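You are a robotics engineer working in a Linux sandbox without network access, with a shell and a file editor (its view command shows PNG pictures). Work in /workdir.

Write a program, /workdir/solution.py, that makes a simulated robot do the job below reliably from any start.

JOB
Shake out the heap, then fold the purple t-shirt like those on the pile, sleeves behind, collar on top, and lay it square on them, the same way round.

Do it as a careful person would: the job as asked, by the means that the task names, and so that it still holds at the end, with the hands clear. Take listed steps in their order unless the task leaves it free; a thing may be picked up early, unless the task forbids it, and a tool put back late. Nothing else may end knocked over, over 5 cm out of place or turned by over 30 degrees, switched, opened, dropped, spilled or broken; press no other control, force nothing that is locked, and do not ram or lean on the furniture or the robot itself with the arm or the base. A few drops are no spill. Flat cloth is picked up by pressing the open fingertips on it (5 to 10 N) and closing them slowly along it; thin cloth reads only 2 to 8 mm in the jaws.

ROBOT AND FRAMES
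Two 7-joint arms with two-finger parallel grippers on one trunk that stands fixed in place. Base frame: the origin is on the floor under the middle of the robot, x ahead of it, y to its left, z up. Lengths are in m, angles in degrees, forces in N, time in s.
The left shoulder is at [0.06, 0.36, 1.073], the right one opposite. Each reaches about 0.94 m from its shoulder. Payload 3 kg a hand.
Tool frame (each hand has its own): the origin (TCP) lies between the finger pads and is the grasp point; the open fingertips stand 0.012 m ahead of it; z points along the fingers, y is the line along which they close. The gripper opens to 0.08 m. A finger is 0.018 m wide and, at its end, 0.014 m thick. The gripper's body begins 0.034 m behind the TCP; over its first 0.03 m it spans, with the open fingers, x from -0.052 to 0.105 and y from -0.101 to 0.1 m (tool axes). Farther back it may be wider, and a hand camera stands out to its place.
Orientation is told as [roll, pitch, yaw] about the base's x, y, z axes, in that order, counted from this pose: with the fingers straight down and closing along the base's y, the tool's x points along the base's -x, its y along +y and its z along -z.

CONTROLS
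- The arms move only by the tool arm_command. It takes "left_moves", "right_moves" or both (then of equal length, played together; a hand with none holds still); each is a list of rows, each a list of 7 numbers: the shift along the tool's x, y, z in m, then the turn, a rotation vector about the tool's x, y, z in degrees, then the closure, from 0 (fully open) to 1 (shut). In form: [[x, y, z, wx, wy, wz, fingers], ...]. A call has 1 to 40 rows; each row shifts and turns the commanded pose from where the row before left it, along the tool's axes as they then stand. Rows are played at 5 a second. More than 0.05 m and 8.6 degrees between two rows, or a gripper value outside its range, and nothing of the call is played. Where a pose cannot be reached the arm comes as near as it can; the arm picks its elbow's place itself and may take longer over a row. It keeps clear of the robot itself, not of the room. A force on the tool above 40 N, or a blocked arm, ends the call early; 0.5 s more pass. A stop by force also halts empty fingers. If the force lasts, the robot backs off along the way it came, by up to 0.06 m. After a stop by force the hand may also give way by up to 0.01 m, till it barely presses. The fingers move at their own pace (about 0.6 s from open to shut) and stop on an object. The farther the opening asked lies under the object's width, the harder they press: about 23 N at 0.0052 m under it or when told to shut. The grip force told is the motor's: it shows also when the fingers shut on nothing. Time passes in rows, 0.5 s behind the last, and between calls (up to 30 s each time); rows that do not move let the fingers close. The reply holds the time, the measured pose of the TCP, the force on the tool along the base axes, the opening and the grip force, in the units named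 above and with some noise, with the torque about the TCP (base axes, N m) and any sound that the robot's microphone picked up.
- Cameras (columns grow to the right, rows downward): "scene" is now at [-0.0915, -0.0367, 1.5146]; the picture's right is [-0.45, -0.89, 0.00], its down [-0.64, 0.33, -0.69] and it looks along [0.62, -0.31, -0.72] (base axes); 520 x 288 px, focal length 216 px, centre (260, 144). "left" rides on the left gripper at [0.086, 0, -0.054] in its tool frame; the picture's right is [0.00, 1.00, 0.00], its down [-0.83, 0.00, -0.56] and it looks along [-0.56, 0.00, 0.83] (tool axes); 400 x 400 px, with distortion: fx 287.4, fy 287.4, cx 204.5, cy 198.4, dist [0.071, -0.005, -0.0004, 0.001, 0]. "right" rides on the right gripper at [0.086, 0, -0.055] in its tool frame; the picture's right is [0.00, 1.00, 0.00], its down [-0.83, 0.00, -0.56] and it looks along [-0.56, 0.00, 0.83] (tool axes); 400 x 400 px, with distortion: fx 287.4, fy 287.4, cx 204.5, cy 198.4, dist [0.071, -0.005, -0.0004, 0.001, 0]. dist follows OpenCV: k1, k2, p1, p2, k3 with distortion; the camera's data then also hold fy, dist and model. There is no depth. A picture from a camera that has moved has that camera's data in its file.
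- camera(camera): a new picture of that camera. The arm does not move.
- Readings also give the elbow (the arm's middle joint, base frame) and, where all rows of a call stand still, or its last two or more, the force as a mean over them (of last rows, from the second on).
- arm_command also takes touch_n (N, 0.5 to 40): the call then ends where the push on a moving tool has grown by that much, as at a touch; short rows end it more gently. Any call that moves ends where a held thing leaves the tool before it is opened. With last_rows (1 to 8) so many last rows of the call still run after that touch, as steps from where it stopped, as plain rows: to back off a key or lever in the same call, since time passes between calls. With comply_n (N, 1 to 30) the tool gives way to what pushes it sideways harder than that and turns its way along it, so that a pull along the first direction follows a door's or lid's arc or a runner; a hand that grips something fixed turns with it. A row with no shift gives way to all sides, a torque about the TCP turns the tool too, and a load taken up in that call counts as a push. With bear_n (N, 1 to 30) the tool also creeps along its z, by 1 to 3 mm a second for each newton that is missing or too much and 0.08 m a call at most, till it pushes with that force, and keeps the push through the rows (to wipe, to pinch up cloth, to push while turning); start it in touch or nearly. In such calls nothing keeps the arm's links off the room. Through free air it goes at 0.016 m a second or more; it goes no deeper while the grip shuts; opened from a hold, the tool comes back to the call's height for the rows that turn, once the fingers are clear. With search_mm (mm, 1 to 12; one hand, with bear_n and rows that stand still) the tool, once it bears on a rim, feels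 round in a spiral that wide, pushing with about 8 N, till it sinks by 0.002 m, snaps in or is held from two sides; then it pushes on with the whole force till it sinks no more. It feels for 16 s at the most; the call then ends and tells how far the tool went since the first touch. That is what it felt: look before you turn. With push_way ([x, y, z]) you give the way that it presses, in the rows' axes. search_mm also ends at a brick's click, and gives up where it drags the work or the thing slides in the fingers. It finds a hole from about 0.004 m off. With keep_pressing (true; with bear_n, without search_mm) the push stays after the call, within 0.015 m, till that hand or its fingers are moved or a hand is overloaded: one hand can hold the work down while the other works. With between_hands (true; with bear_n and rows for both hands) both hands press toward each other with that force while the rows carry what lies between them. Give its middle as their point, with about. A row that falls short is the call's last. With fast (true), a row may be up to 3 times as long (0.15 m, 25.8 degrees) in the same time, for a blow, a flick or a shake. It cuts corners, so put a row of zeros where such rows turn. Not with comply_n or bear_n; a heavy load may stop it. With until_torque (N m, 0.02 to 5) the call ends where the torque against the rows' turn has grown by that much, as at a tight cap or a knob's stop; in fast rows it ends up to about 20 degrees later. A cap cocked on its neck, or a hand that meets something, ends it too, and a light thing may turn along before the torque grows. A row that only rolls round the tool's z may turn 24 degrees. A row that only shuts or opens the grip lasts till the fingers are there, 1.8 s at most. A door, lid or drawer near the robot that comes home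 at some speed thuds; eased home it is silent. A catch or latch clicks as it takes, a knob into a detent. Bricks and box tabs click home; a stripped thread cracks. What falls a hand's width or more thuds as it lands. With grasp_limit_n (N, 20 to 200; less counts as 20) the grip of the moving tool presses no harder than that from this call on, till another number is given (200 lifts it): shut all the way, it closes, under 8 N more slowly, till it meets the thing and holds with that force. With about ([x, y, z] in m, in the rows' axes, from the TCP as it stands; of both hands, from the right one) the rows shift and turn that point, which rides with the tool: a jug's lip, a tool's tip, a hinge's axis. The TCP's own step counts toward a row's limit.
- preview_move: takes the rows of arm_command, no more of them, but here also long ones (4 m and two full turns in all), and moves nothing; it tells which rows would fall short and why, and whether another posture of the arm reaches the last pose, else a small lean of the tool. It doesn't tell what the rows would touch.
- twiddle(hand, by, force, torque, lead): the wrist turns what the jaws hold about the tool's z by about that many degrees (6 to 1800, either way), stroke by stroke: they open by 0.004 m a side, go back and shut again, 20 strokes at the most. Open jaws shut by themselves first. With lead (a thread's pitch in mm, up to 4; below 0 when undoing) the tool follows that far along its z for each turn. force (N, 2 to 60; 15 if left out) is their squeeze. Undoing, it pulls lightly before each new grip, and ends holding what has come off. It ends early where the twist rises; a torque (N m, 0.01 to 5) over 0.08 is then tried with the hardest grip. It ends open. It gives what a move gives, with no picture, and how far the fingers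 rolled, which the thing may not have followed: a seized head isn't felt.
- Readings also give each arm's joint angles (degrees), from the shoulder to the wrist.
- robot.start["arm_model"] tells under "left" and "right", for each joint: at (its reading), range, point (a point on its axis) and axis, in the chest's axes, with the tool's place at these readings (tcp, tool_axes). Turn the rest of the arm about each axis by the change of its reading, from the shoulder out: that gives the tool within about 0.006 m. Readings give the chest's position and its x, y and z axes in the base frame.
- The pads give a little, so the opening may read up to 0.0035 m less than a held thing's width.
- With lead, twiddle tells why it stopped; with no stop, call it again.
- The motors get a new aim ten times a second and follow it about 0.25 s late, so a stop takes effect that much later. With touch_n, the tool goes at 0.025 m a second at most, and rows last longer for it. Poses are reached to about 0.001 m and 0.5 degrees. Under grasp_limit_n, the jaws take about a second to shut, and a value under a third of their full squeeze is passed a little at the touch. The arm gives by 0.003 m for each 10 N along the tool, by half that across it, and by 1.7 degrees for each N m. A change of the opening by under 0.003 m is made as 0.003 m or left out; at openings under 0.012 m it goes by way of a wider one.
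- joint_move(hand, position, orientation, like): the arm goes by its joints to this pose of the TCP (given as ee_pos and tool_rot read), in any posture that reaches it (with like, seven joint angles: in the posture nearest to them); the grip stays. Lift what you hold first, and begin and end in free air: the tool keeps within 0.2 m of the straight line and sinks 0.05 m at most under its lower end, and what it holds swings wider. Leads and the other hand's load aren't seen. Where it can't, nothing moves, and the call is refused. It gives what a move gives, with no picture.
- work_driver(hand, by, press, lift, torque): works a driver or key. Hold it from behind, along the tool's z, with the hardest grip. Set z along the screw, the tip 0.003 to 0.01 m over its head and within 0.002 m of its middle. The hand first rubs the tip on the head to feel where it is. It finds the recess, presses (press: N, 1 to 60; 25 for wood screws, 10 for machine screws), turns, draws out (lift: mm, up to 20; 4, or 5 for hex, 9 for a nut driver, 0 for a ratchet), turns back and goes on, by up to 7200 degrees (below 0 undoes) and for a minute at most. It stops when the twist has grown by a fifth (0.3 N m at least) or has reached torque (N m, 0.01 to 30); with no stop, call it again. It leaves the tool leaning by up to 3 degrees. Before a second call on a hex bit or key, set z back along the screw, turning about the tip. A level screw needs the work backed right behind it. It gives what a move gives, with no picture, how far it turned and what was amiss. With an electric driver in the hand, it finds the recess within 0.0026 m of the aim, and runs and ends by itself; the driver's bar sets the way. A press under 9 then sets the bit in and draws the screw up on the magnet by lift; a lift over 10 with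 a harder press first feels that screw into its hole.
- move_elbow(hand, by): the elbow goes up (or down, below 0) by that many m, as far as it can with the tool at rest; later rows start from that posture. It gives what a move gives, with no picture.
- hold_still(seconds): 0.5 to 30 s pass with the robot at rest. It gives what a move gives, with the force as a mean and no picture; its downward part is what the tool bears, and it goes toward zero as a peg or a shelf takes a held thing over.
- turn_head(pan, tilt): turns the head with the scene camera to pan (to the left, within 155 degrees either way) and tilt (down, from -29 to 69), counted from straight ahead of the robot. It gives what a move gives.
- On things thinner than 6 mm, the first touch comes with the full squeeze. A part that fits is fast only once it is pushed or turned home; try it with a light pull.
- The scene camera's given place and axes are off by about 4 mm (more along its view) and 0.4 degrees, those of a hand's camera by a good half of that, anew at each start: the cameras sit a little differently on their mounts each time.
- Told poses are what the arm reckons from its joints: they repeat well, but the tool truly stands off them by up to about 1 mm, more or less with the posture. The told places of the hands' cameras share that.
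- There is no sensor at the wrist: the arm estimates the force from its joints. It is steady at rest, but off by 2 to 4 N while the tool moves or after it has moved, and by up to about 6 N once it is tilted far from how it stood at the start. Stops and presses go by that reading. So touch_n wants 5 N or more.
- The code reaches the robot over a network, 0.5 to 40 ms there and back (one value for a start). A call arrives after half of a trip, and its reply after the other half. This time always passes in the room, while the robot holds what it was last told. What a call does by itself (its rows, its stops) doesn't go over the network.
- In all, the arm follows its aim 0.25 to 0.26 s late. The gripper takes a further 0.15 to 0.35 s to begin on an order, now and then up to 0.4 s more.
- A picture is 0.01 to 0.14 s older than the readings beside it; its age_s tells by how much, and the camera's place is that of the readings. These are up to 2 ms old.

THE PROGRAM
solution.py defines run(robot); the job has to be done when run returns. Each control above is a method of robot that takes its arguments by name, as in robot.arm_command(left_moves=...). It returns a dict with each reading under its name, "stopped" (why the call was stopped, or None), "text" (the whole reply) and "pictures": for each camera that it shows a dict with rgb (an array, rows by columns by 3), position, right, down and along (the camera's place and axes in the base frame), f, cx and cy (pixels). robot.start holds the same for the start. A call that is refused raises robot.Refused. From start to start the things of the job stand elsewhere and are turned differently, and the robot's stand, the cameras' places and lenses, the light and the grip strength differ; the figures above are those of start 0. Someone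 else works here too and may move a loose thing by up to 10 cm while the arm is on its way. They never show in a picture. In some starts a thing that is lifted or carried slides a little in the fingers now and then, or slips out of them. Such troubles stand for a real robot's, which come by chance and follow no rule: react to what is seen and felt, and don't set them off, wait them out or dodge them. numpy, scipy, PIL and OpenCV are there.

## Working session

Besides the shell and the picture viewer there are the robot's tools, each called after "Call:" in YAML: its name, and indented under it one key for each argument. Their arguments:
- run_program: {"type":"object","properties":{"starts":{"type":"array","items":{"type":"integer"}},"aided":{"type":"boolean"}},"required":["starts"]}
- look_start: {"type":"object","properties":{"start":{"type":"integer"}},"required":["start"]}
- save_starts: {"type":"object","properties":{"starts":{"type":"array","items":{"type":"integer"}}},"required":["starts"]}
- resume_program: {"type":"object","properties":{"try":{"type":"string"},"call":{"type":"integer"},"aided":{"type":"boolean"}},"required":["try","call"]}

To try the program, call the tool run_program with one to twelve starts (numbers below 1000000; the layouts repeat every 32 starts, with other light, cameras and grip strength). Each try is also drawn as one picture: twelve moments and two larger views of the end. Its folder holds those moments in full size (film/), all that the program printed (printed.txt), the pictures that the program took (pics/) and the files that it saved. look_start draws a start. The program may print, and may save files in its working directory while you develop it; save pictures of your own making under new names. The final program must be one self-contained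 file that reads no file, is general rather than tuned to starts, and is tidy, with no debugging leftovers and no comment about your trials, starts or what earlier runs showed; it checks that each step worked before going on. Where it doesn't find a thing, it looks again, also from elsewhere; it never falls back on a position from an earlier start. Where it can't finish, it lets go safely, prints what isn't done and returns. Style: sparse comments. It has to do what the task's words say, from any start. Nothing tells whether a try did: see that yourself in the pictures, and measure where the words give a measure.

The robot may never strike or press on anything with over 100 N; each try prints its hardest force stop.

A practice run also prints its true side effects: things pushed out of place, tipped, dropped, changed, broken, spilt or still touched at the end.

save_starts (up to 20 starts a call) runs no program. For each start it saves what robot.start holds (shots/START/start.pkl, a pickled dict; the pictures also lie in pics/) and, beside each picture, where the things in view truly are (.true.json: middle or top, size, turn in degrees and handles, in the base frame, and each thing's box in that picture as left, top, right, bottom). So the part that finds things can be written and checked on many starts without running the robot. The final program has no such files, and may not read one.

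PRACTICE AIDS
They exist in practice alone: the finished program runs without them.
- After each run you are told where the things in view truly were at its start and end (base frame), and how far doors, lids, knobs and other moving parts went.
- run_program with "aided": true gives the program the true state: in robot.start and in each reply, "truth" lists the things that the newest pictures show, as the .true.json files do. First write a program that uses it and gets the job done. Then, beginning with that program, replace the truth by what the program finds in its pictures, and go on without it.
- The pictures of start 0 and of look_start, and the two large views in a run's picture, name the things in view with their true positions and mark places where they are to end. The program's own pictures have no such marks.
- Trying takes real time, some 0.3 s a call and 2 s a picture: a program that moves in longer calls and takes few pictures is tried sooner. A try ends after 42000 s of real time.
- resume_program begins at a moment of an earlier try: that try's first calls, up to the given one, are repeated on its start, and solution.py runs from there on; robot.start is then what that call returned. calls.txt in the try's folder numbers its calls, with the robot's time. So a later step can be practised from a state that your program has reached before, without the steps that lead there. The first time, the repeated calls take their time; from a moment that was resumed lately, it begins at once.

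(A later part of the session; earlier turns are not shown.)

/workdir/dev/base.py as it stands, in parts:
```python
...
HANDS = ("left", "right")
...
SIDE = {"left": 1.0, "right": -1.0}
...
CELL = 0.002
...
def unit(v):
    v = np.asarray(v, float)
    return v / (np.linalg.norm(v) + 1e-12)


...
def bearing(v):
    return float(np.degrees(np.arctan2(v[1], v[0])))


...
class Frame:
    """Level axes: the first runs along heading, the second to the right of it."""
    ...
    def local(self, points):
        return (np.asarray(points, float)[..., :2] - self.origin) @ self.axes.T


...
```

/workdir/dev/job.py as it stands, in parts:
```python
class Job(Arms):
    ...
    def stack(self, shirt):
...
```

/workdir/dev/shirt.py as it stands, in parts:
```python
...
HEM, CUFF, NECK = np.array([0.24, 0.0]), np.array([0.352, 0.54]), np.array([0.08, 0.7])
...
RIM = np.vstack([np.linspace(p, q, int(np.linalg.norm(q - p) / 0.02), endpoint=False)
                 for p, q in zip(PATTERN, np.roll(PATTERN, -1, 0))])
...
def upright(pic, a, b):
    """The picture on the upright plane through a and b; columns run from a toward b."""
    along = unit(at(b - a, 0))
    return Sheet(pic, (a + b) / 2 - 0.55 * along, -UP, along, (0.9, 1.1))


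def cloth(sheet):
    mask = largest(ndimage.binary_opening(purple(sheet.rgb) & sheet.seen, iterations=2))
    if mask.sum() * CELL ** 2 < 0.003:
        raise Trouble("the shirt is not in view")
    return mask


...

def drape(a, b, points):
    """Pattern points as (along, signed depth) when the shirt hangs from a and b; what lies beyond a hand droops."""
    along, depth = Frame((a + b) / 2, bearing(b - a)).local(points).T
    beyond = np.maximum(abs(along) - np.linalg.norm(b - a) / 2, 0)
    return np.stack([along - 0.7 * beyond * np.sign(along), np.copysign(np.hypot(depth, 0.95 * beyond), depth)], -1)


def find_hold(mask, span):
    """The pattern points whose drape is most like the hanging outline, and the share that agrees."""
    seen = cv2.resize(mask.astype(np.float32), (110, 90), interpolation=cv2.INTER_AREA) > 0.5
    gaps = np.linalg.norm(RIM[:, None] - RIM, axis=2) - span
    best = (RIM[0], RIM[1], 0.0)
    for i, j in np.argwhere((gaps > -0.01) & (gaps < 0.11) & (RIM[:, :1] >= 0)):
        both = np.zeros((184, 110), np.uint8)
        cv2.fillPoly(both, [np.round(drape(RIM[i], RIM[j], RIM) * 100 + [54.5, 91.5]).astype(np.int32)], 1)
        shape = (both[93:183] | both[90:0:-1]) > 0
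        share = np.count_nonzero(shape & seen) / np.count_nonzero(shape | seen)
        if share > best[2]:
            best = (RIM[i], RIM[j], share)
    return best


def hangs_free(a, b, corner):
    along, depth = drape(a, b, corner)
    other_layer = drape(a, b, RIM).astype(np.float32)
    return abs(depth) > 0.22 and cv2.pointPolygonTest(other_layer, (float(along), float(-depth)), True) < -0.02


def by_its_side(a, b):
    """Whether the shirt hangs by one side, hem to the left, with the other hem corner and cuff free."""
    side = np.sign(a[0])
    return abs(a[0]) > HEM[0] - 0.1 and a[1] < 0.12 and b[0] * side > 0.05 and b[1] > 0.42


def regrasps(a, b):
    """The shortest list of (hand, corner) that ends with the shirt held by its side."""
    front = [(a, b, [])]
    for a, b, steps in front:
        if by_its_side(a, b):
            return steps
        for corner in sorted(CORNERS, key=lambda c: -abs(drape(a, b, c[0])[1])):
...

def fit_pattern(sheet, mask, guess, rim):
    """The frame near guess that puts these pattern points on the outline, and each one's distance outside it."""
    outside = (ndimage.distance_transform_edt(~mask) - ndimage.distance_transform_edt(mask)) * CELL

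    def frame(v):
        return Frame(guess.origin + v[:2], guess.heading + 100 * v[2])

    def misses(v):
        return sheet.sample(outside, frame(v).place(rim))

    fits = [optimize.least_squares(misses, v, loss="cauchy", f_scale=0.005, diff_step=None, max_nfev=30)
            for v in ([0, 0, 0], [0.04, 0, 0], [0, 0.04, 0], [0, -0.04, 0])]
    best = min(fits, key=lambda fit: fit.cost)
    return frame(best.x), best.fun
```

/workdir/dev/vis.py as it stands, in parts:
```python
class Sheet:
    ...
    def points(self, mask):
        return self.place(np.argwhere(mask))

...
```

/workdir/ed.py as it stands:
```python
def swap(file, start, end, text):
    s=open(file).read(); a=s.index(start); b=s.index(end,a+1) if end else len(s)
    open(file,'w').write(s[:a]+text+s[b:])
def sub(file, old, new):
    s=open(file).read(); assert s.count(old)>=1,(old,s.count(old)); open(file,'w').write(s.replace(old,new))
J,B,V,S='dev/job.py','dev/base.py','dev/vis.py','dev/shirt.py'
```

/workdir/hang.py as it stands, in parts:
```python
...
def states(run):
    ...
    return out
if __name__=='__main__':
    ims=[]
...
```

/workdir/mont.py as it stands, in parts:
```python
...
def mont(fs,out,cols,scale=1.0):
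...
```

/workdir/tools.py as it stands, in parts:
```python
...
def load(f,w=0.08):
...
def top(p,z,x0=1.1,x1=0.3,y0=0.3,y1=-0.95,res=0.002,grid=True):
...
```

View /workdir/pics/m.png

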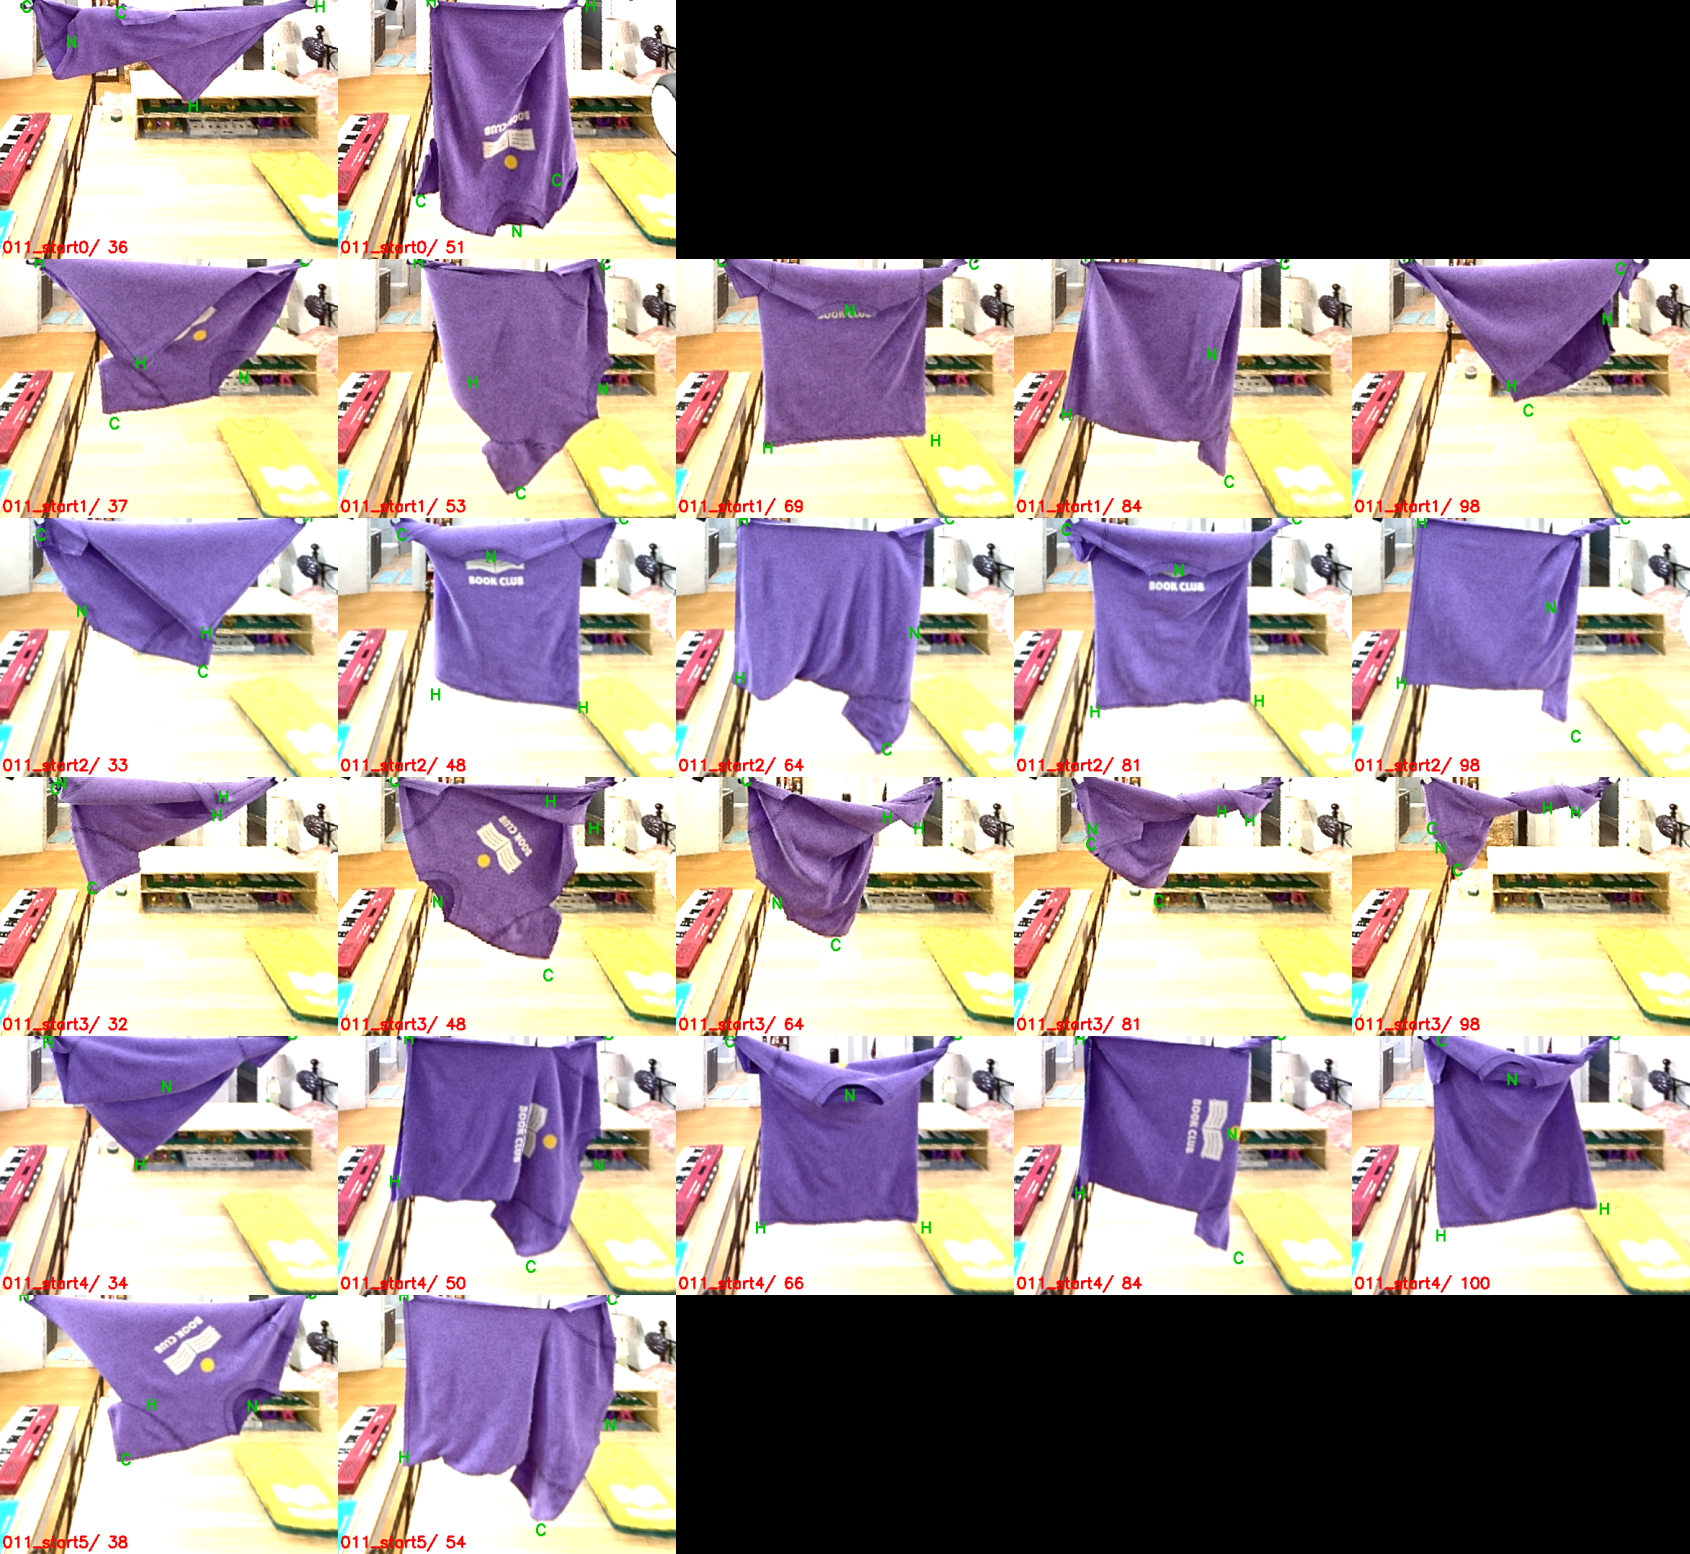

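```bash
cd /workdir && for s in 6 7 8 9 10 11; do echo == $s; grep -h '^# \(hold\|length\)\|^    !' runs/011_start$s/trace.txt | cut -c1-170 | sed 's/,\[[-0-9.,]*\]\]$//'; done; grep -h '^    !' runs/011_start0/trace.txt; python3 hang.py runs/011_start{6,7,8,9,11}; python3 - <<'E'
from hang import *
S=states('runs/011_start5')[-7:]
ims=[cv2.resize(cv2.imread(s['file'])[40:,100:420],None,fx=1.6,fy=1.6) for s in S[:4]]+[top(load(s['file']),s['top']+0.003,1.05,0.35,0.25,-0.75,0.0019) for s in S[4:6]]
mont(ims,'pics/n.png',3)
E
```

```text
== 6
# length 0.372
# length 0.504
# length 0.734
# hold [0.24,0.0405] [-0.352,0.54] 0.7698 False [right,-0.1508,0.454
# hold [0.14,0] [0.332,0.5006] 0.8469 True [left,0.0599,0.6528
# hold [0.352,0.54] [-0.352,0.54] 0.8742 False [left,0.24,0.54
== 7
# length 0.424
# length 0.794
# hold [0.2251,0.6147] [-0.24,0.0202] 0.7866 True [right,0.037,0.4085
# hold [0.322,0.4809] [-0.3339,0.5507] 0.8537 False [left,0.1782,0.5376
# hold [0.312,0.4611] [-0.342,0.5203] 0.8082 True [left,0.1799,0.509
# hold [0.2976,0.572] [-0.342,0.5203] 0.7968 False [left,0.2611,0.5268
    ! left hand out of reach, approached as far as the arm can: row 5 (row 5: joint 1 at its end (1 is at the shoulder); short by 0.035 m and 1.0 degrees)
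== 8
# length 0.416
# length 0.464
# length 0.66
# hold [0.0981,0.6893] [-0.02,0] 0.8431 False [right,-0.1265,0.4184
# hold [0.16,0] [-0.24,0.1214] 0.8268 True [right,-0.2171,0.5731
# hold [0.312,0.4611] [-0.24,0.425] 0.8451 False [left,0.2849,0.4249
# hold [0.24,0.2429] [-0.16,0] 0.7958 True [right,0.1178,0.5612
# hold [0.2795,0.5827] [-0.24,0.0202] 0.8198 False [right,0.077,0.4349
== 9
# length 0.324
# length 0.678
# hold [0.1525,0.6573] [-0.14,0] 0.6662 False [left,-0.036,0.382
# hold [0.312,0.4611] [-0.342,0.5203] 0.8213 True [left,0.1799,0.509
# hold [0.322,0.4809] [-0.332,0.5006] 0.7989 False [left,0.2201,0.4976
# hold [0.24,0.2833] [-0.24,0.0405] 0.7575 True [right,0.1434,0.4963
# hold [0.18,0] [-0.3157,0.5613] 0.6794 False [right,-0.096,0.488
== 10
# length 0.352
# length 0.734
# length 0.738
== 11
# length 0.278
# length 0.318
# length 0.754
# hold [0.3157,0.5613] [-0.24,0.0405] 0.8618 True [right,0.121,0.4411
# hold [0.332,0.5006] [-0.342,0.5203] 0.9081 False [left,0.22,0.5171
# hold [0.322,0.4809] [-0.3157,0.5613] 0.7901 True [left,0.176,0.5474
# hold [0.3157,0.5613] [-0.342,0.5203] 0.8179 False [left,0.2601,0.5256
    ! left hand out of reach, approached as far as the arm can: row 5 (row 5: joint 1 at its end (1 is at the shoulder); short by 0.045 m and 1.0 degrees)
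    ! left hand out of reach, approached as far as the arm can: row 13 (row 13: joint 5 at its end (1 is at the shoulder); short by 0.022 m and 5.0 degrees)
```

View /workdir/pics/m.png

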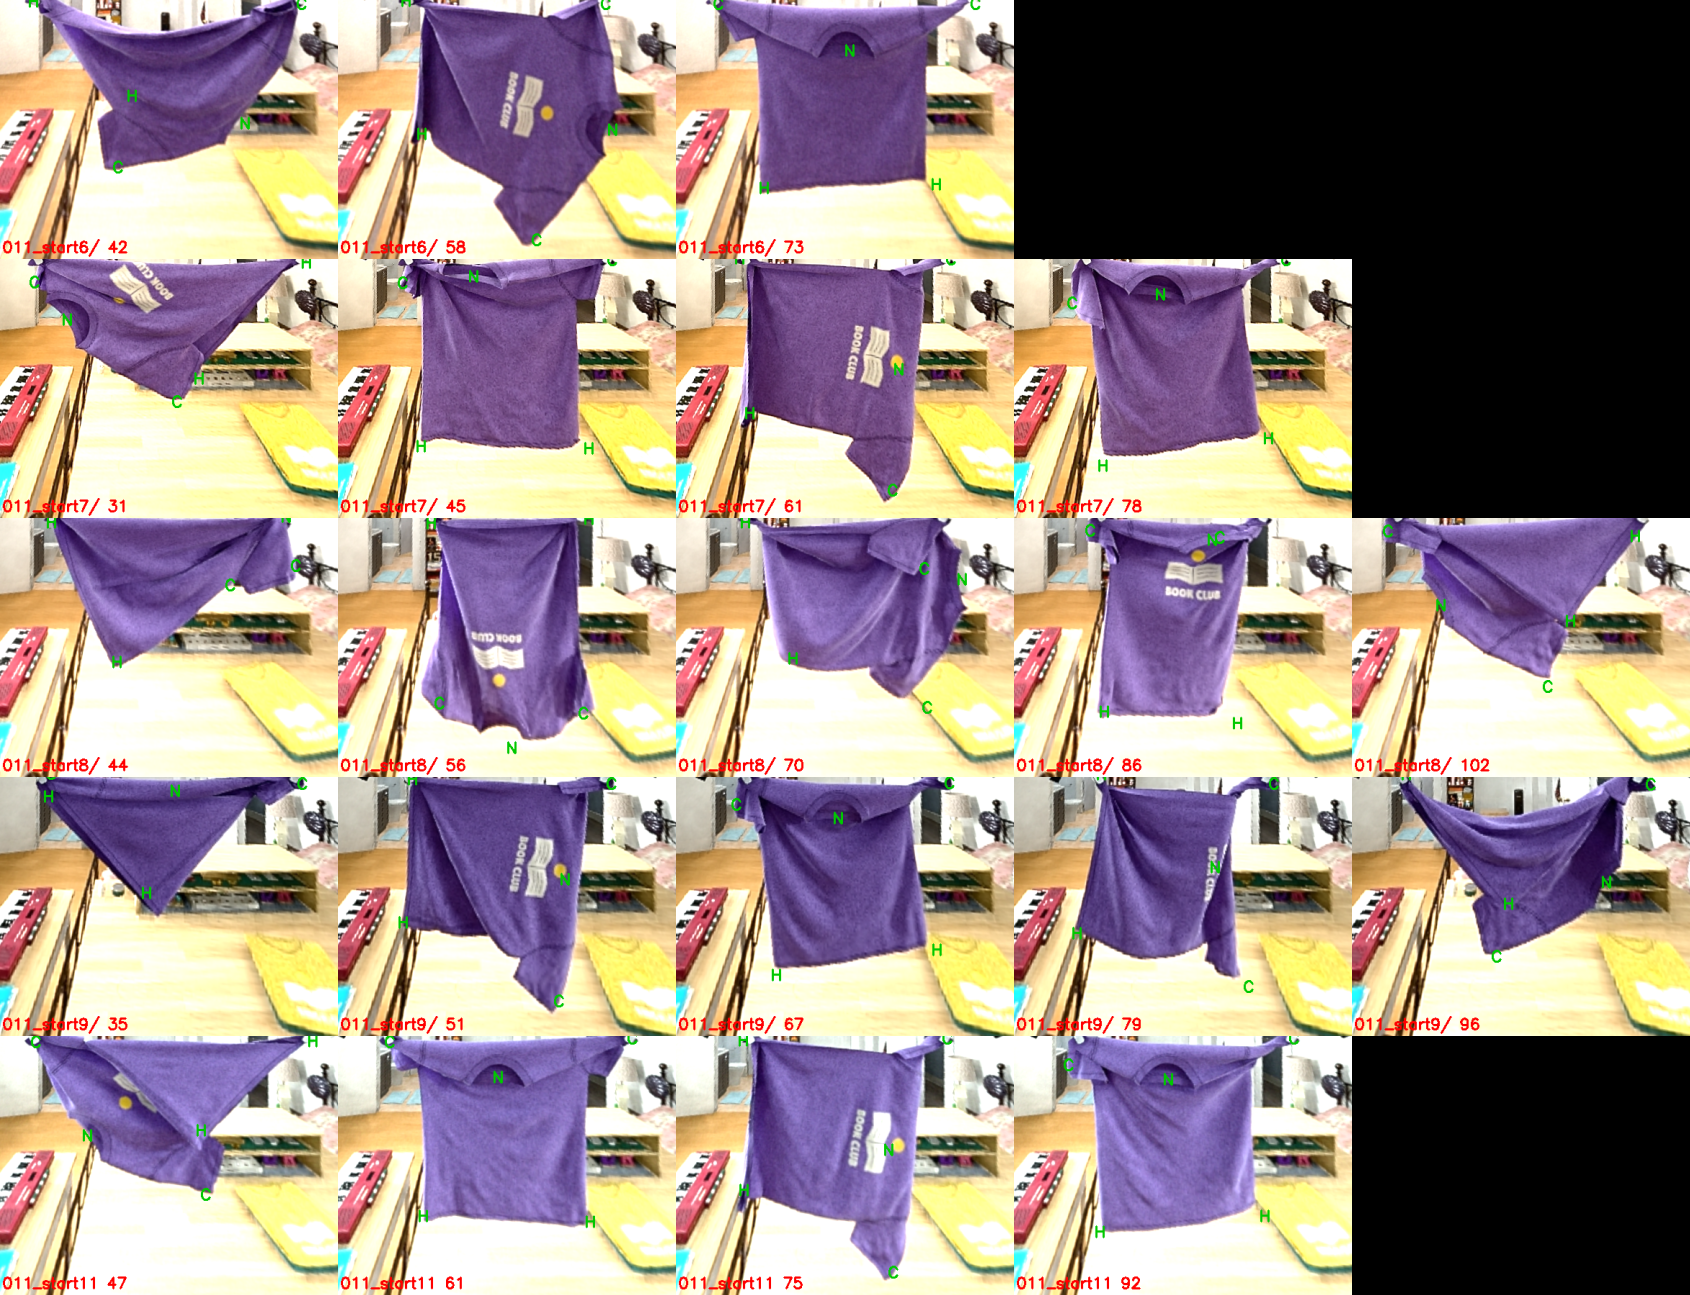

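View /workdir/pics/n.png

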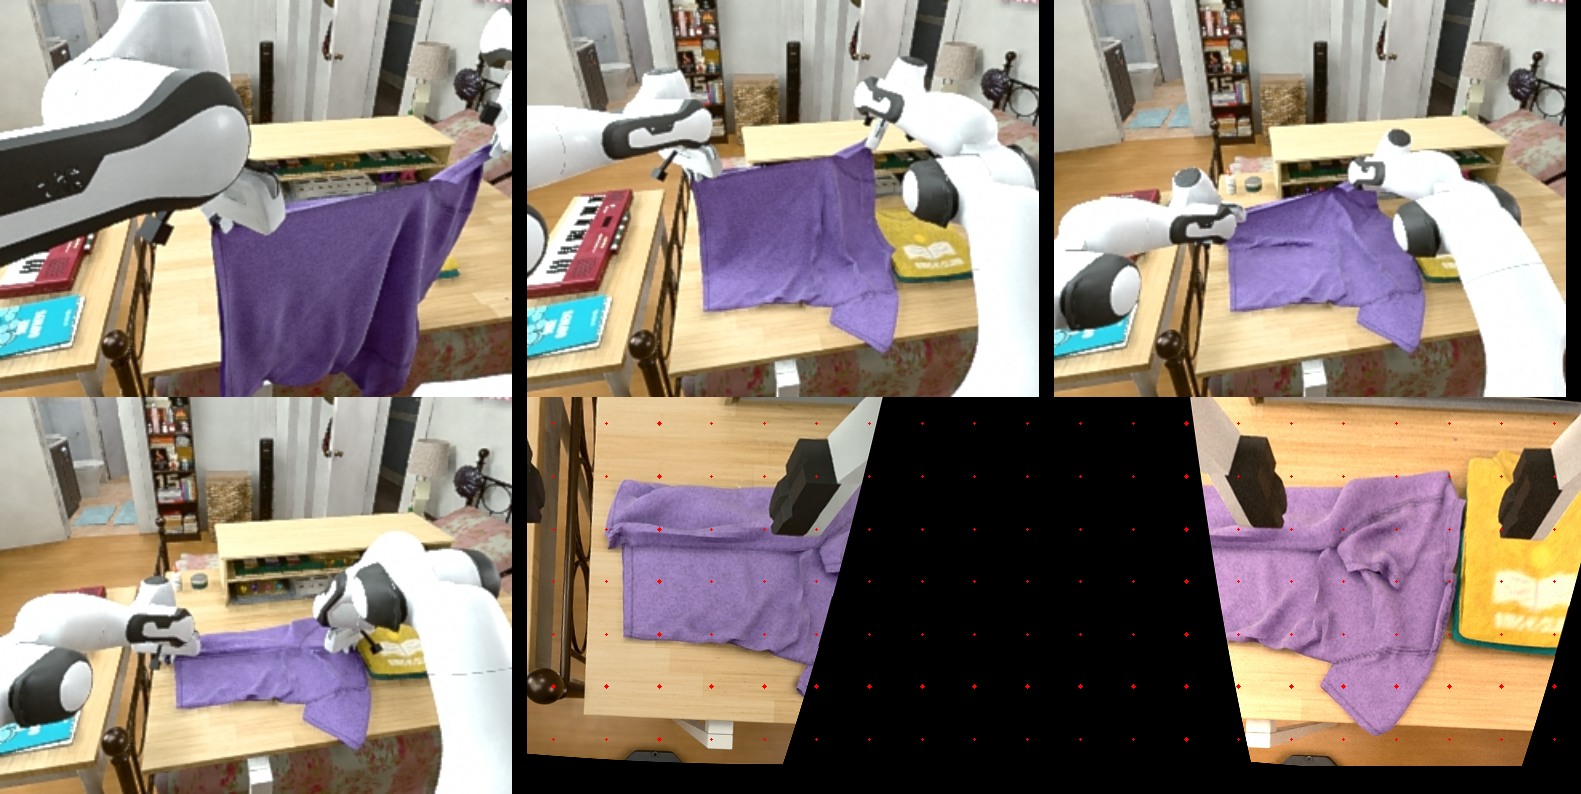

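```bash
cd /workdir && cat > cls.py <<'E'
from hang import *
import pickle
def data(runs):
    out=[]
    for run in runs:
        S=states(run)
        for s,n in zip(S,S[1:]+[{'where':''}]):
            if 'spread' in s['where'] and 'spread' not in n['where'] and s['T'] is not None:
                sh=upright(load(s['file']),s['l'],s['r']); lab=''
                for h in 'lr':
                    d=np.linalg.norm(s['T']-s[h],axis=1); k=np.argmin(d); lab+=['H+','H-','C-','C+','N '][k]+'%02d '%(100*d[k])
                out.append((run[5:].replace('_start','/')+':%d'%s['call'],cloth(sh),np.linalg.norm(s['l']-s['r']),lab))
    return out
if __name__=='__main__':
    for name,mask,span,lab in sorted(data(sys.argv[1:]),key=lambda d:(d[3][0],d[3][5],d[3][1]==d[3][6])):
        H=Hang(mask,span); n=H.next_hold()
        print('%-11s'%name,lab,'span %.2f depth %.2f area %.3f'%(span,np.argwhere(mask)[:,0].max()*CELL,H.mask.sum()*CELL**2),np.round(H.a,2),np.round(H.b,2),'%.2f'%H.share,n and [n[0][0]]+[round(float(x),2) for x in n[1:3]]+list(n[4:]))
E
python3 - <<'E'
from ed import *
swap(S,"def drape(","def fit_pattern",'''def drape(a, b, points):
    """Pattern points as (along, signed depth) when the shirt hangs from a and b; what lies beyond a hand curls in."""
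    along, depth = Frame((a + b) / 2, bearing(b - a)).local(points).T
    beyond = np.maximum(abs(along) - np.linalg.norm(b - a) / 2, 0)
    return np.stack([along - beyond * np.sign(along), np.copysign(np.hypot(depth, 0.7 * beyond), depth)], -1)


def find_hold(mask, span):
    """The pattern points whose drape is most like the hanging outline, and the share that agrees."""
    seen = cv2.resize(mask.astype(np.float32), (110, 90), interpolation=cv2.INTER_AREA) > 0.5
    ends = RIM[(RIM[:, 1] > 0.49) | (np.linalg.norm(abs(RIM) - HEM, axis=1) < 0.045)]
    gaps = np.linalg.norm(ends[:, None] - ends, axis=2) - span
    best = (ends[0], ends[1], 0.0)
    for i, j in np.argwhere((gaps > -0.03) & (gaps < 0.06) & (ends[:, :1] >= 0)):
        both = np.zeros((184, 110), np.uint8)
        cv2.fillPoly(both, [np.round(drape(ends[i], ends[j], RIM) * [96, 98] + [54.5, 91.5]).astype(np.int32)], 1)
        shape = (both[93:183] | both[90:0:-1]) > 0
        share = np.count_nonzero(shape & seen) / np.count_nonzero(shape | seen)
        if share > best[2]:
            best = (ends[i], ends[j], share)
    return best


class Hang:
    """What the outline tells of a shirt that hangs taut between the hands."""

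    def __init__(self, mask, span):
        self.mask, self.span = ndimage.binary_fill_holes(mask), span
        self.a, self.b, self.share = find_hold(self.mask, min(span, 0.78))
        self.points = np.argwhere(self.mask)[:, ::-1] * CELL - [0.55, 0]

    def corner(self, hand, sideways, onward=0.0):
        outward = unit([sideways, 1])
        along, depth = self.points[np.argmax(self.points @ outward)]
        return hand, along, depth, sideways, onward

    def next_hold(self):
        """The hand to move, where its corner hangs and points, and how far right of it to pinch the edge."""
        hem_left, hem_right, across = self.a[1] < 0.1, self.b[1] < 0.1, self.b[0] < -0.17
        if self.share < 0.7:
            return self.corner(max(HANDS, key=lambda h: np.sum(-SIDE[h] * self.points[:, 0] > self.span / 2 - 0.1)), 0)
        if hem_left and hem_right:
            return self.corner("right", -0.2, -0.08)
        if hem_left and across:
            return self.corner("right", -0.7, 0.22)
        if hem_left:
            return self.corner("right", 0)
        if hem_right:
            return self.corner("right", 0.4 if self.span > 0.65 else 0)
        return self.corner("left", -0.8)


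''')
E
python3 cls.py runs/010_start[048] runs/011_start* 
```

```text
010/0:55    C-01 C+00  span 0.64 depth 0.52 area 0.216 [0.34 0.52] [-0.33  0.55] 0.82 ['l', -0.22, 0.5, 0.0]
011/1:69    C+00 C-01  span 0.69 depth 0.52 area 0.231 [0.33 0.5 ] [-0.34  0.52] 0.88 ['l', -0.22, 0.51, 0.0]
011/11:61   C-02 C+01  span 0.67 depth 0.53 area 0.247 [0.34 0.52] [-0.35  0.54] 0.94 ['l', -0.23, 0.51, 0.0]
011/11:92   C-09 C+01  span 0.59 depth 0.54 area 0.231 [0.3  0.57] [-0.35  0.54] 0.85 ['l', -0.22, 0.54, 0.0]
011/2:48    C+05 C-00  span 0.63 depth 0.53 area 0.217 [0.33 0.5 ] [-0.35  0.54] 0.85 ['l', -0.19, 0.45, 0.0]
011/2:81    C+04 C-00  span 0.61 depth 0.53 area 0.225 [0.33 0.5 ] [-0.33  0.55] 0.82 ['l', -0.24, 0.53, 0.0]
011/4:34    C-01 C+01  span 0.70 depth 0.35 area 0.130 [0.19 0.64] [-0.2  0. ] 0.68 ['l', -0.08, 0.35, 0.0]
011/4:66    C-01 C+01  span 0.64 depth 0.53 area 0.217 [0.34 0.52] [-0.35  0.54] 0.82 ['l', -0.24, 0.52, 0.0]
011/4:100   C-04 C+01  span 0.54 depth 0.53 area 0.205 [0.33 0.55] [0.24 0.04] 0.75 ['r', -0.22, 0.53, 0.0]
011/6:73    C-01 C+01  span 0.71 depth 0.53 area 0.246 [0.34 0.52] [-0.35  0.54] 0.90 ['l', -0.23, 0.53, 0.0]
011/7:45    C-07 C+00  span 0.56 depth 0.52 area 0.231 [0.33 0.5 ] [-0.28  0.58] 0.87 ['l', -0.23, 0.5, 0.0]
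011/7:78    C-13 C+00  span 0.55 depth 0.54 area 0.228 [0.26 0.59] [-0.34  0.52] 0.82 ['l', -0.21, 0.54, 0.0]
011/8:86    C+05 C-15  span 0.46 depth 0.55 area 0.204 [0.33 0.5 ] [-0.08  0.7 ] 0.76 ['l', -0.22, 0.55, 0.0]
011/9:35    C-02 C+02  span 0.71 depth 0.38 area 0.137 [0.19 0.64] [-0.2  0. ] 0.71 ['r', -0.03, 0.38, 0.0]
011/9:67    C-08 C+02  span 0.55 depth 0.53 area 0.221 [0.26 0.59] [-0.33  0.5 ] 0.82 ['l', -0.19, 0.53, 0.0]
010/0:41    C-01 H+02  span 0.79 depth 0.42 area 0.202 [0.34 0.52] [-0.24  0.04] 0.92 ['r', 0.15, 0.42, 0.0]
010/4:45    C-01 H+06  span 0.77 depth 0.30 area 0.127 [0.24 0.  ] [-0.21  0.63] 0.62 ['r', 0.08, 0.3, 0.0]
011/0:36    C-02 H+02  span 0.79 depth 0.29 area 0.121 [0.17 0.65] [-0.22  0.  ] 0.61 ['l', 0.06, 0.29, 0.0]
011/11:47   C-02 H+02  span 0.76 depth 0.43 area 0.189 [0.32 0.56] [-0.24  0.02] 0.90 ['r', 0.12, 0.43, 0.0]
011/2:33    C+05 H-01  span 0.73 depth 0.41 area 0.192 [0.28 0.58] [-0.24  0.04] 0.94 ['r', 0.1, 0.41, 0.0]
011/3:64    C+01 H-17  span 0.57 depth 0.44 area 0.124 [0.24 0.04] [0.19 0.64] 0.46 ['l', -0.04, 0.44, 0.0]
011/3:98    C+14 H-16  span 0.53 depth 0.25 area 0.053 [0.24 0.6 ] [-0.33  0.5 ] 0.20 ['l', -0.17, 0.25, 0.0]
011/7:31    C-07 H+01  span 0.74 depth 0.38 area 0.161 [0.23 0.61] [-0.24  0.  ] 0.83 ['r', 0.04, 0.38, 0.0]
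011/8:102   C+05 H-06  span 0.69 depth 0.44 area 0.178 [0.26 0.59] [-0.24  0.04] 0.82 ['r', 0.07, 0.44, 0.0]
011/3:48    C-01 H-17  span 0.64 depth 0.50 area 0.188 [0.33 0.5 ] [-0.34  0.52] 0.72 ['l', -0.16, 0.4, 0.0]
011/1:37    H-01 C+01  span 0.76 depth 0.42 area 0.193 [0.24 0.04] [-0.33  0.55] 0.88 ['r', -0.18, 0.42, 0.22]
011/1:98    H-00 C+06  span 0.65 depth 0.39 area 0.155 [0.04 0.68] [-0.24  0.04] 0.67 ['r', -0.02, 0.39, 0.0]
011/5:38    H-01 C+01  span 0.80 depth 0.46 area 0.217 [0.24 0.  ] [-0.35  0.54] 0.92 ['r', -0.14, 0.46, 0.22]
011/6:42    H+02 C-01  span 0.73 depth 0.47 area 0.190 [0.24 0.04] [-0.35  0.54] 0.77 ['r', -0.17, 0.47, 0.22]
011/9:96    H+00 C-03  span 0.66 depth 0.49 area 0.164 [0.34 0.52] [-0.33  0.5 ] 0.59 ['r', -0.1, 0.49, 0.0]
011/1:53    H-01 C-01  span 0.53 depth 0.64 area 0.227 [0.35 0.54] [-0.21  0.63] 0.76 ['l', -0.0, 0.64, 0.0]
011/1:84    H-00 C-01  span 0.54 depth 0.59 area 0.216 [0.24 0.02] [0.32 0.56] 0.69 ['l', 0.1, 0.59, 0.0]
011/11:75   H+02 C+01  span 0.55 depth 0.67 area 0.239 [0.22 0.  ] [0.34 0.52] 0.82 ['r', 0.11, 0.67, 0.0]
011/2:64    H-01 C-00  span 0.56 depth 0.65 area 0.259 [0.2 0. ] [0.33 0.55] 0.79 ['r', 0.09, 0.65, 0.0]
011/2:98    H-01 C-00  span 0.56 depth 0.56 area 0.218 [0.22 0.  ] [0.28 0.58] 0.69 ['l', 0.11, 0.56, 0.0]
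011/4:50    H+01 C+01  span 0.58 depth 0.61 area 0.265 [0.2 0. ] [0.33 0.55] 0.85 ['r', 0.04, 0.61, 0.0]
011/4:84    H+02 C+01  span 0.56 depth 0.59 area 0.209 [0.2 0. ] [0.3  0.57] 0.72 ['r', 0.11, 0.59, 0.0]
011/5:54    H-01 C-01  span 0.57 depth 0.62 area 0.283 [0.2 0. ] [0.33 0.55] 0.91 ['r', 0.08, 0.62, 0.0]
011/6:58    H+02 C+01  span 0.54 depth 0.67 area 0.263 [0.2 0. ] [0.35 0.54] 0.86 ['r', 0.05, 0.67, 0.0]
011/7:61    H+02 C+00  span 0.56 depth 0.67 area 0.240 [0.22 0.  ] [0.33 0.55] 0.81 ['r', 0.11, 0.67, 0.0]
011/8:70    H-01 C-15  span 0.55 depth 0.49 area 0.218 [0.24 0.04] [0.17 0.65] 0.76 ['r', 0.15, 0.49, 0.0]
011/9:51    H+02 C+02  span 0.55 depth 0.65 area 0.238 [0.2 0. ] [0.32 0.56] 0.82 ['r', 0.12, 0.65, 0.0]
011/9:79    H+00 C+02  span 0.47 depth 0.55 area 0.188 [0.24 0.04] [0.33 0.5 ] 0.68 ['l', 0.13, 0.55, 0.0]
011/0:51    H-01 H+02  span 0.42 depth 0.65 area 0.235 [0.04 0.68] [-0.35  0.54] 0.88 ['l', -0.26, 0.54, 0.0]
011/8:56    H-01 H+01  span 0.43 depth 0.61 area 0.236 [0.23 0.61] [-0.19  0.64] 0.90 ['l', -0.17, 0.55, 0.0]
010/8:39    H-01 N 02  span 0.74 depth 0.39 area 0.189 [0.24 0.04] [-0.13  0.67] 0.91 ['r', -0.16, 0.39, 0.0]
010/8:55    H+02 N 02  span 0.63 depth 0.39 area 0.131 [0.24 0.04] [0.   0.68] 0.55 ['l', -0.25, 0.39, 0.0]
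011/8:44    H-01 N 03  span 0.66 depth 0.41 area 0.174 [0.24 0.04] [-0.04  0.68] 0.75 ['r', -0.15, 0.41, 0.0]
011/3:32    N 03 H-18  span 0.63 depth 0.32 area 0.097 [0.   0.68] [0.24 0.04] 0.42 ['l', -0.2, 0.32, 0.0]
011/3:81    N 15 H-17  span 0.58 depth 0.30 area 0.085 [0.15 0.66] [0.24 0.04] 0.32 ['l', -0.09, 0.3, 0.0]
```

```bash
cd /workdir && sed -n '/^def run/,$p' dev/e6.py | cut -c1-200; cut -c1-170 runs/009_start2/printed.txt | head -30
```

```text
def run(robot):
    A = Arms(robot)
    A.move(left=([0.42,0.3,1.05],aim(-40)),right=([0.62,-0.66,1.15],aim(0,-20)))
    c,h=pile(A,'start'); zt=c[2]+0.01
    def drag(r,d,turn,F,closure,h0=0,name=''):
        p=at(c[:2]+way(h)*r[0]+way(h+90)*r[1],zt+TIP)
        A.path(dict(right=(p+UP*0.05,aim(h0),closure)),dict(right=(p+UP*0.002,),speed=0.1))
        A.path(dict(right=(p,),rows=4),dict(right=(p+at(d,0),aim(h0+turn)),speed=0.1,spin=30),bear_n=F)
        print('   F',A.force('right'),'goal',np.round(p+at(d,0),3))
        A.move(right=(A.pos('right')+UP*0.06,))
        return pile(A,name)
    c,h=drag((0,0),(0,-0.1),0,5,0,name='centre right .1 5N')
    c,h=drag((0,0),(-0.04,0.1),20,8,0,name='centre left .1 +20 8N')
    c,h=drag((0,0),(0.0,-0.1),-20,4,0,name='centre right .1 -20 4N')
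    c,h=drag((0.13,0.0),(0,0.12),15,4,1,name='far shut left .12 4N')
    c,h=drag((0.13,0.0),(0,-0.12),-20,4,0,name='far open right .12 -20 4N')
    c,h=drag((0,0),(0,0),25,10,0,name='spin 25 10N')
    p=c[:2]+way(h+90)*0.18+way(h)*0.05
    A.path(dict(right=(at(p,zt+0.07),aim(h-90),0)),dict(right=(at(p,zt-0.02),),speed=0.1))
    A.path(dict(right=(at(p-way(h+90)*0.03,zt-0.02),),speed=0.05),dict(right=(at(p-way(h+90)*0.03-way(h+80)*0.12,zt-0.02),aim(h-110)),speed=0.1))
    A.move(right=(A.pos('right')+UP*0.1,))
    pile(A,'arc push -20')
start t 1.8 {'y': ([0.682, -0.672, 0.779], 9.0), 't': ([0.686, -0.673, 0.759], 6.0)} [0.6196, -0.6599, 1.15] [0.4, 0.5, -0.6]
   F [0.9 1.7 5.7] goal [ 0.682 -0.772  0.801]
centre right .1 5N t 7.0 {'y': ([0.683, -0.743, 0.779], 9.0), 't': ([0.688, -0.74, 0.759], 6.0)} [0.6818, -0.7724, 0.8573] [0.0, -0.5, 0.9]
   F [ 2.8 -4.1  6.9] goal [ 0.643 -0.643  0.801]
centre left .1 +20 8N t 11.7 {'y': ([0.644, -0.657, 0.779], 21.0), 't': ([0.648, -0.669, 0.759], 18.0)} [0.6426, -0.6433, 0.8539] [1.1, 0.7, 2.3]
   F [0.6 1.4 2. ] goal [ 0.644 -0.757  0.801]
centre right .1 -20 4N t 16.4 {'y': ([0.646, -0.725, 0.779], 12.0), 't': ([0.651, -0.725, 0.759], 9.0)} [0.6429, -0.7582, 0.8574] [-1.3, -1.1, -2.2]
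   F [-1.2 -0.2  8. ] goal [ 0.773 -0.578  0.801]
far shut left .12 4N t 21.4 {'y': ([0.665, -0.66, 0.779], 31.0), 't': ([0.666, -0.672, 0.759], 27.0)} [0.7736, -0.5785, 0.8575] [-0.3, -1.2, 0.0]
   F [-0.9  1.2  3.4] goal [ 0.776 -0.713  0.801]
far open right .12 -20 4N t 26.2 {'y': ([0.651, -0.729, 0.779], 11.0), 't': ([0.655, -0.73, 0.759], 7.0)} [0.7765, -0.713, 0.8557] [1.2, -2.1, -1.5]
   F [ 3.3  1.9 10.5] goal [ 0.651 -0.729  0.801]
spin 25 10N t 31.3 {'y': ([0.65, -0.73, 0.779], 11.0), 't': ([0.654, -0.73, 0.759], 7.0)} [0.6508, -0.7281, 0.8518] [0.1, -1.9, 0.2]
arc push -20 t 37.9 {'y': ([0.626, -0.841, 0.779], -8.0), 't': ([0.635, -0.846, 0.759], -9.0)} [0.6713, -0.6932, 0.8689] [-0.7, -0.1, 0.6]
```

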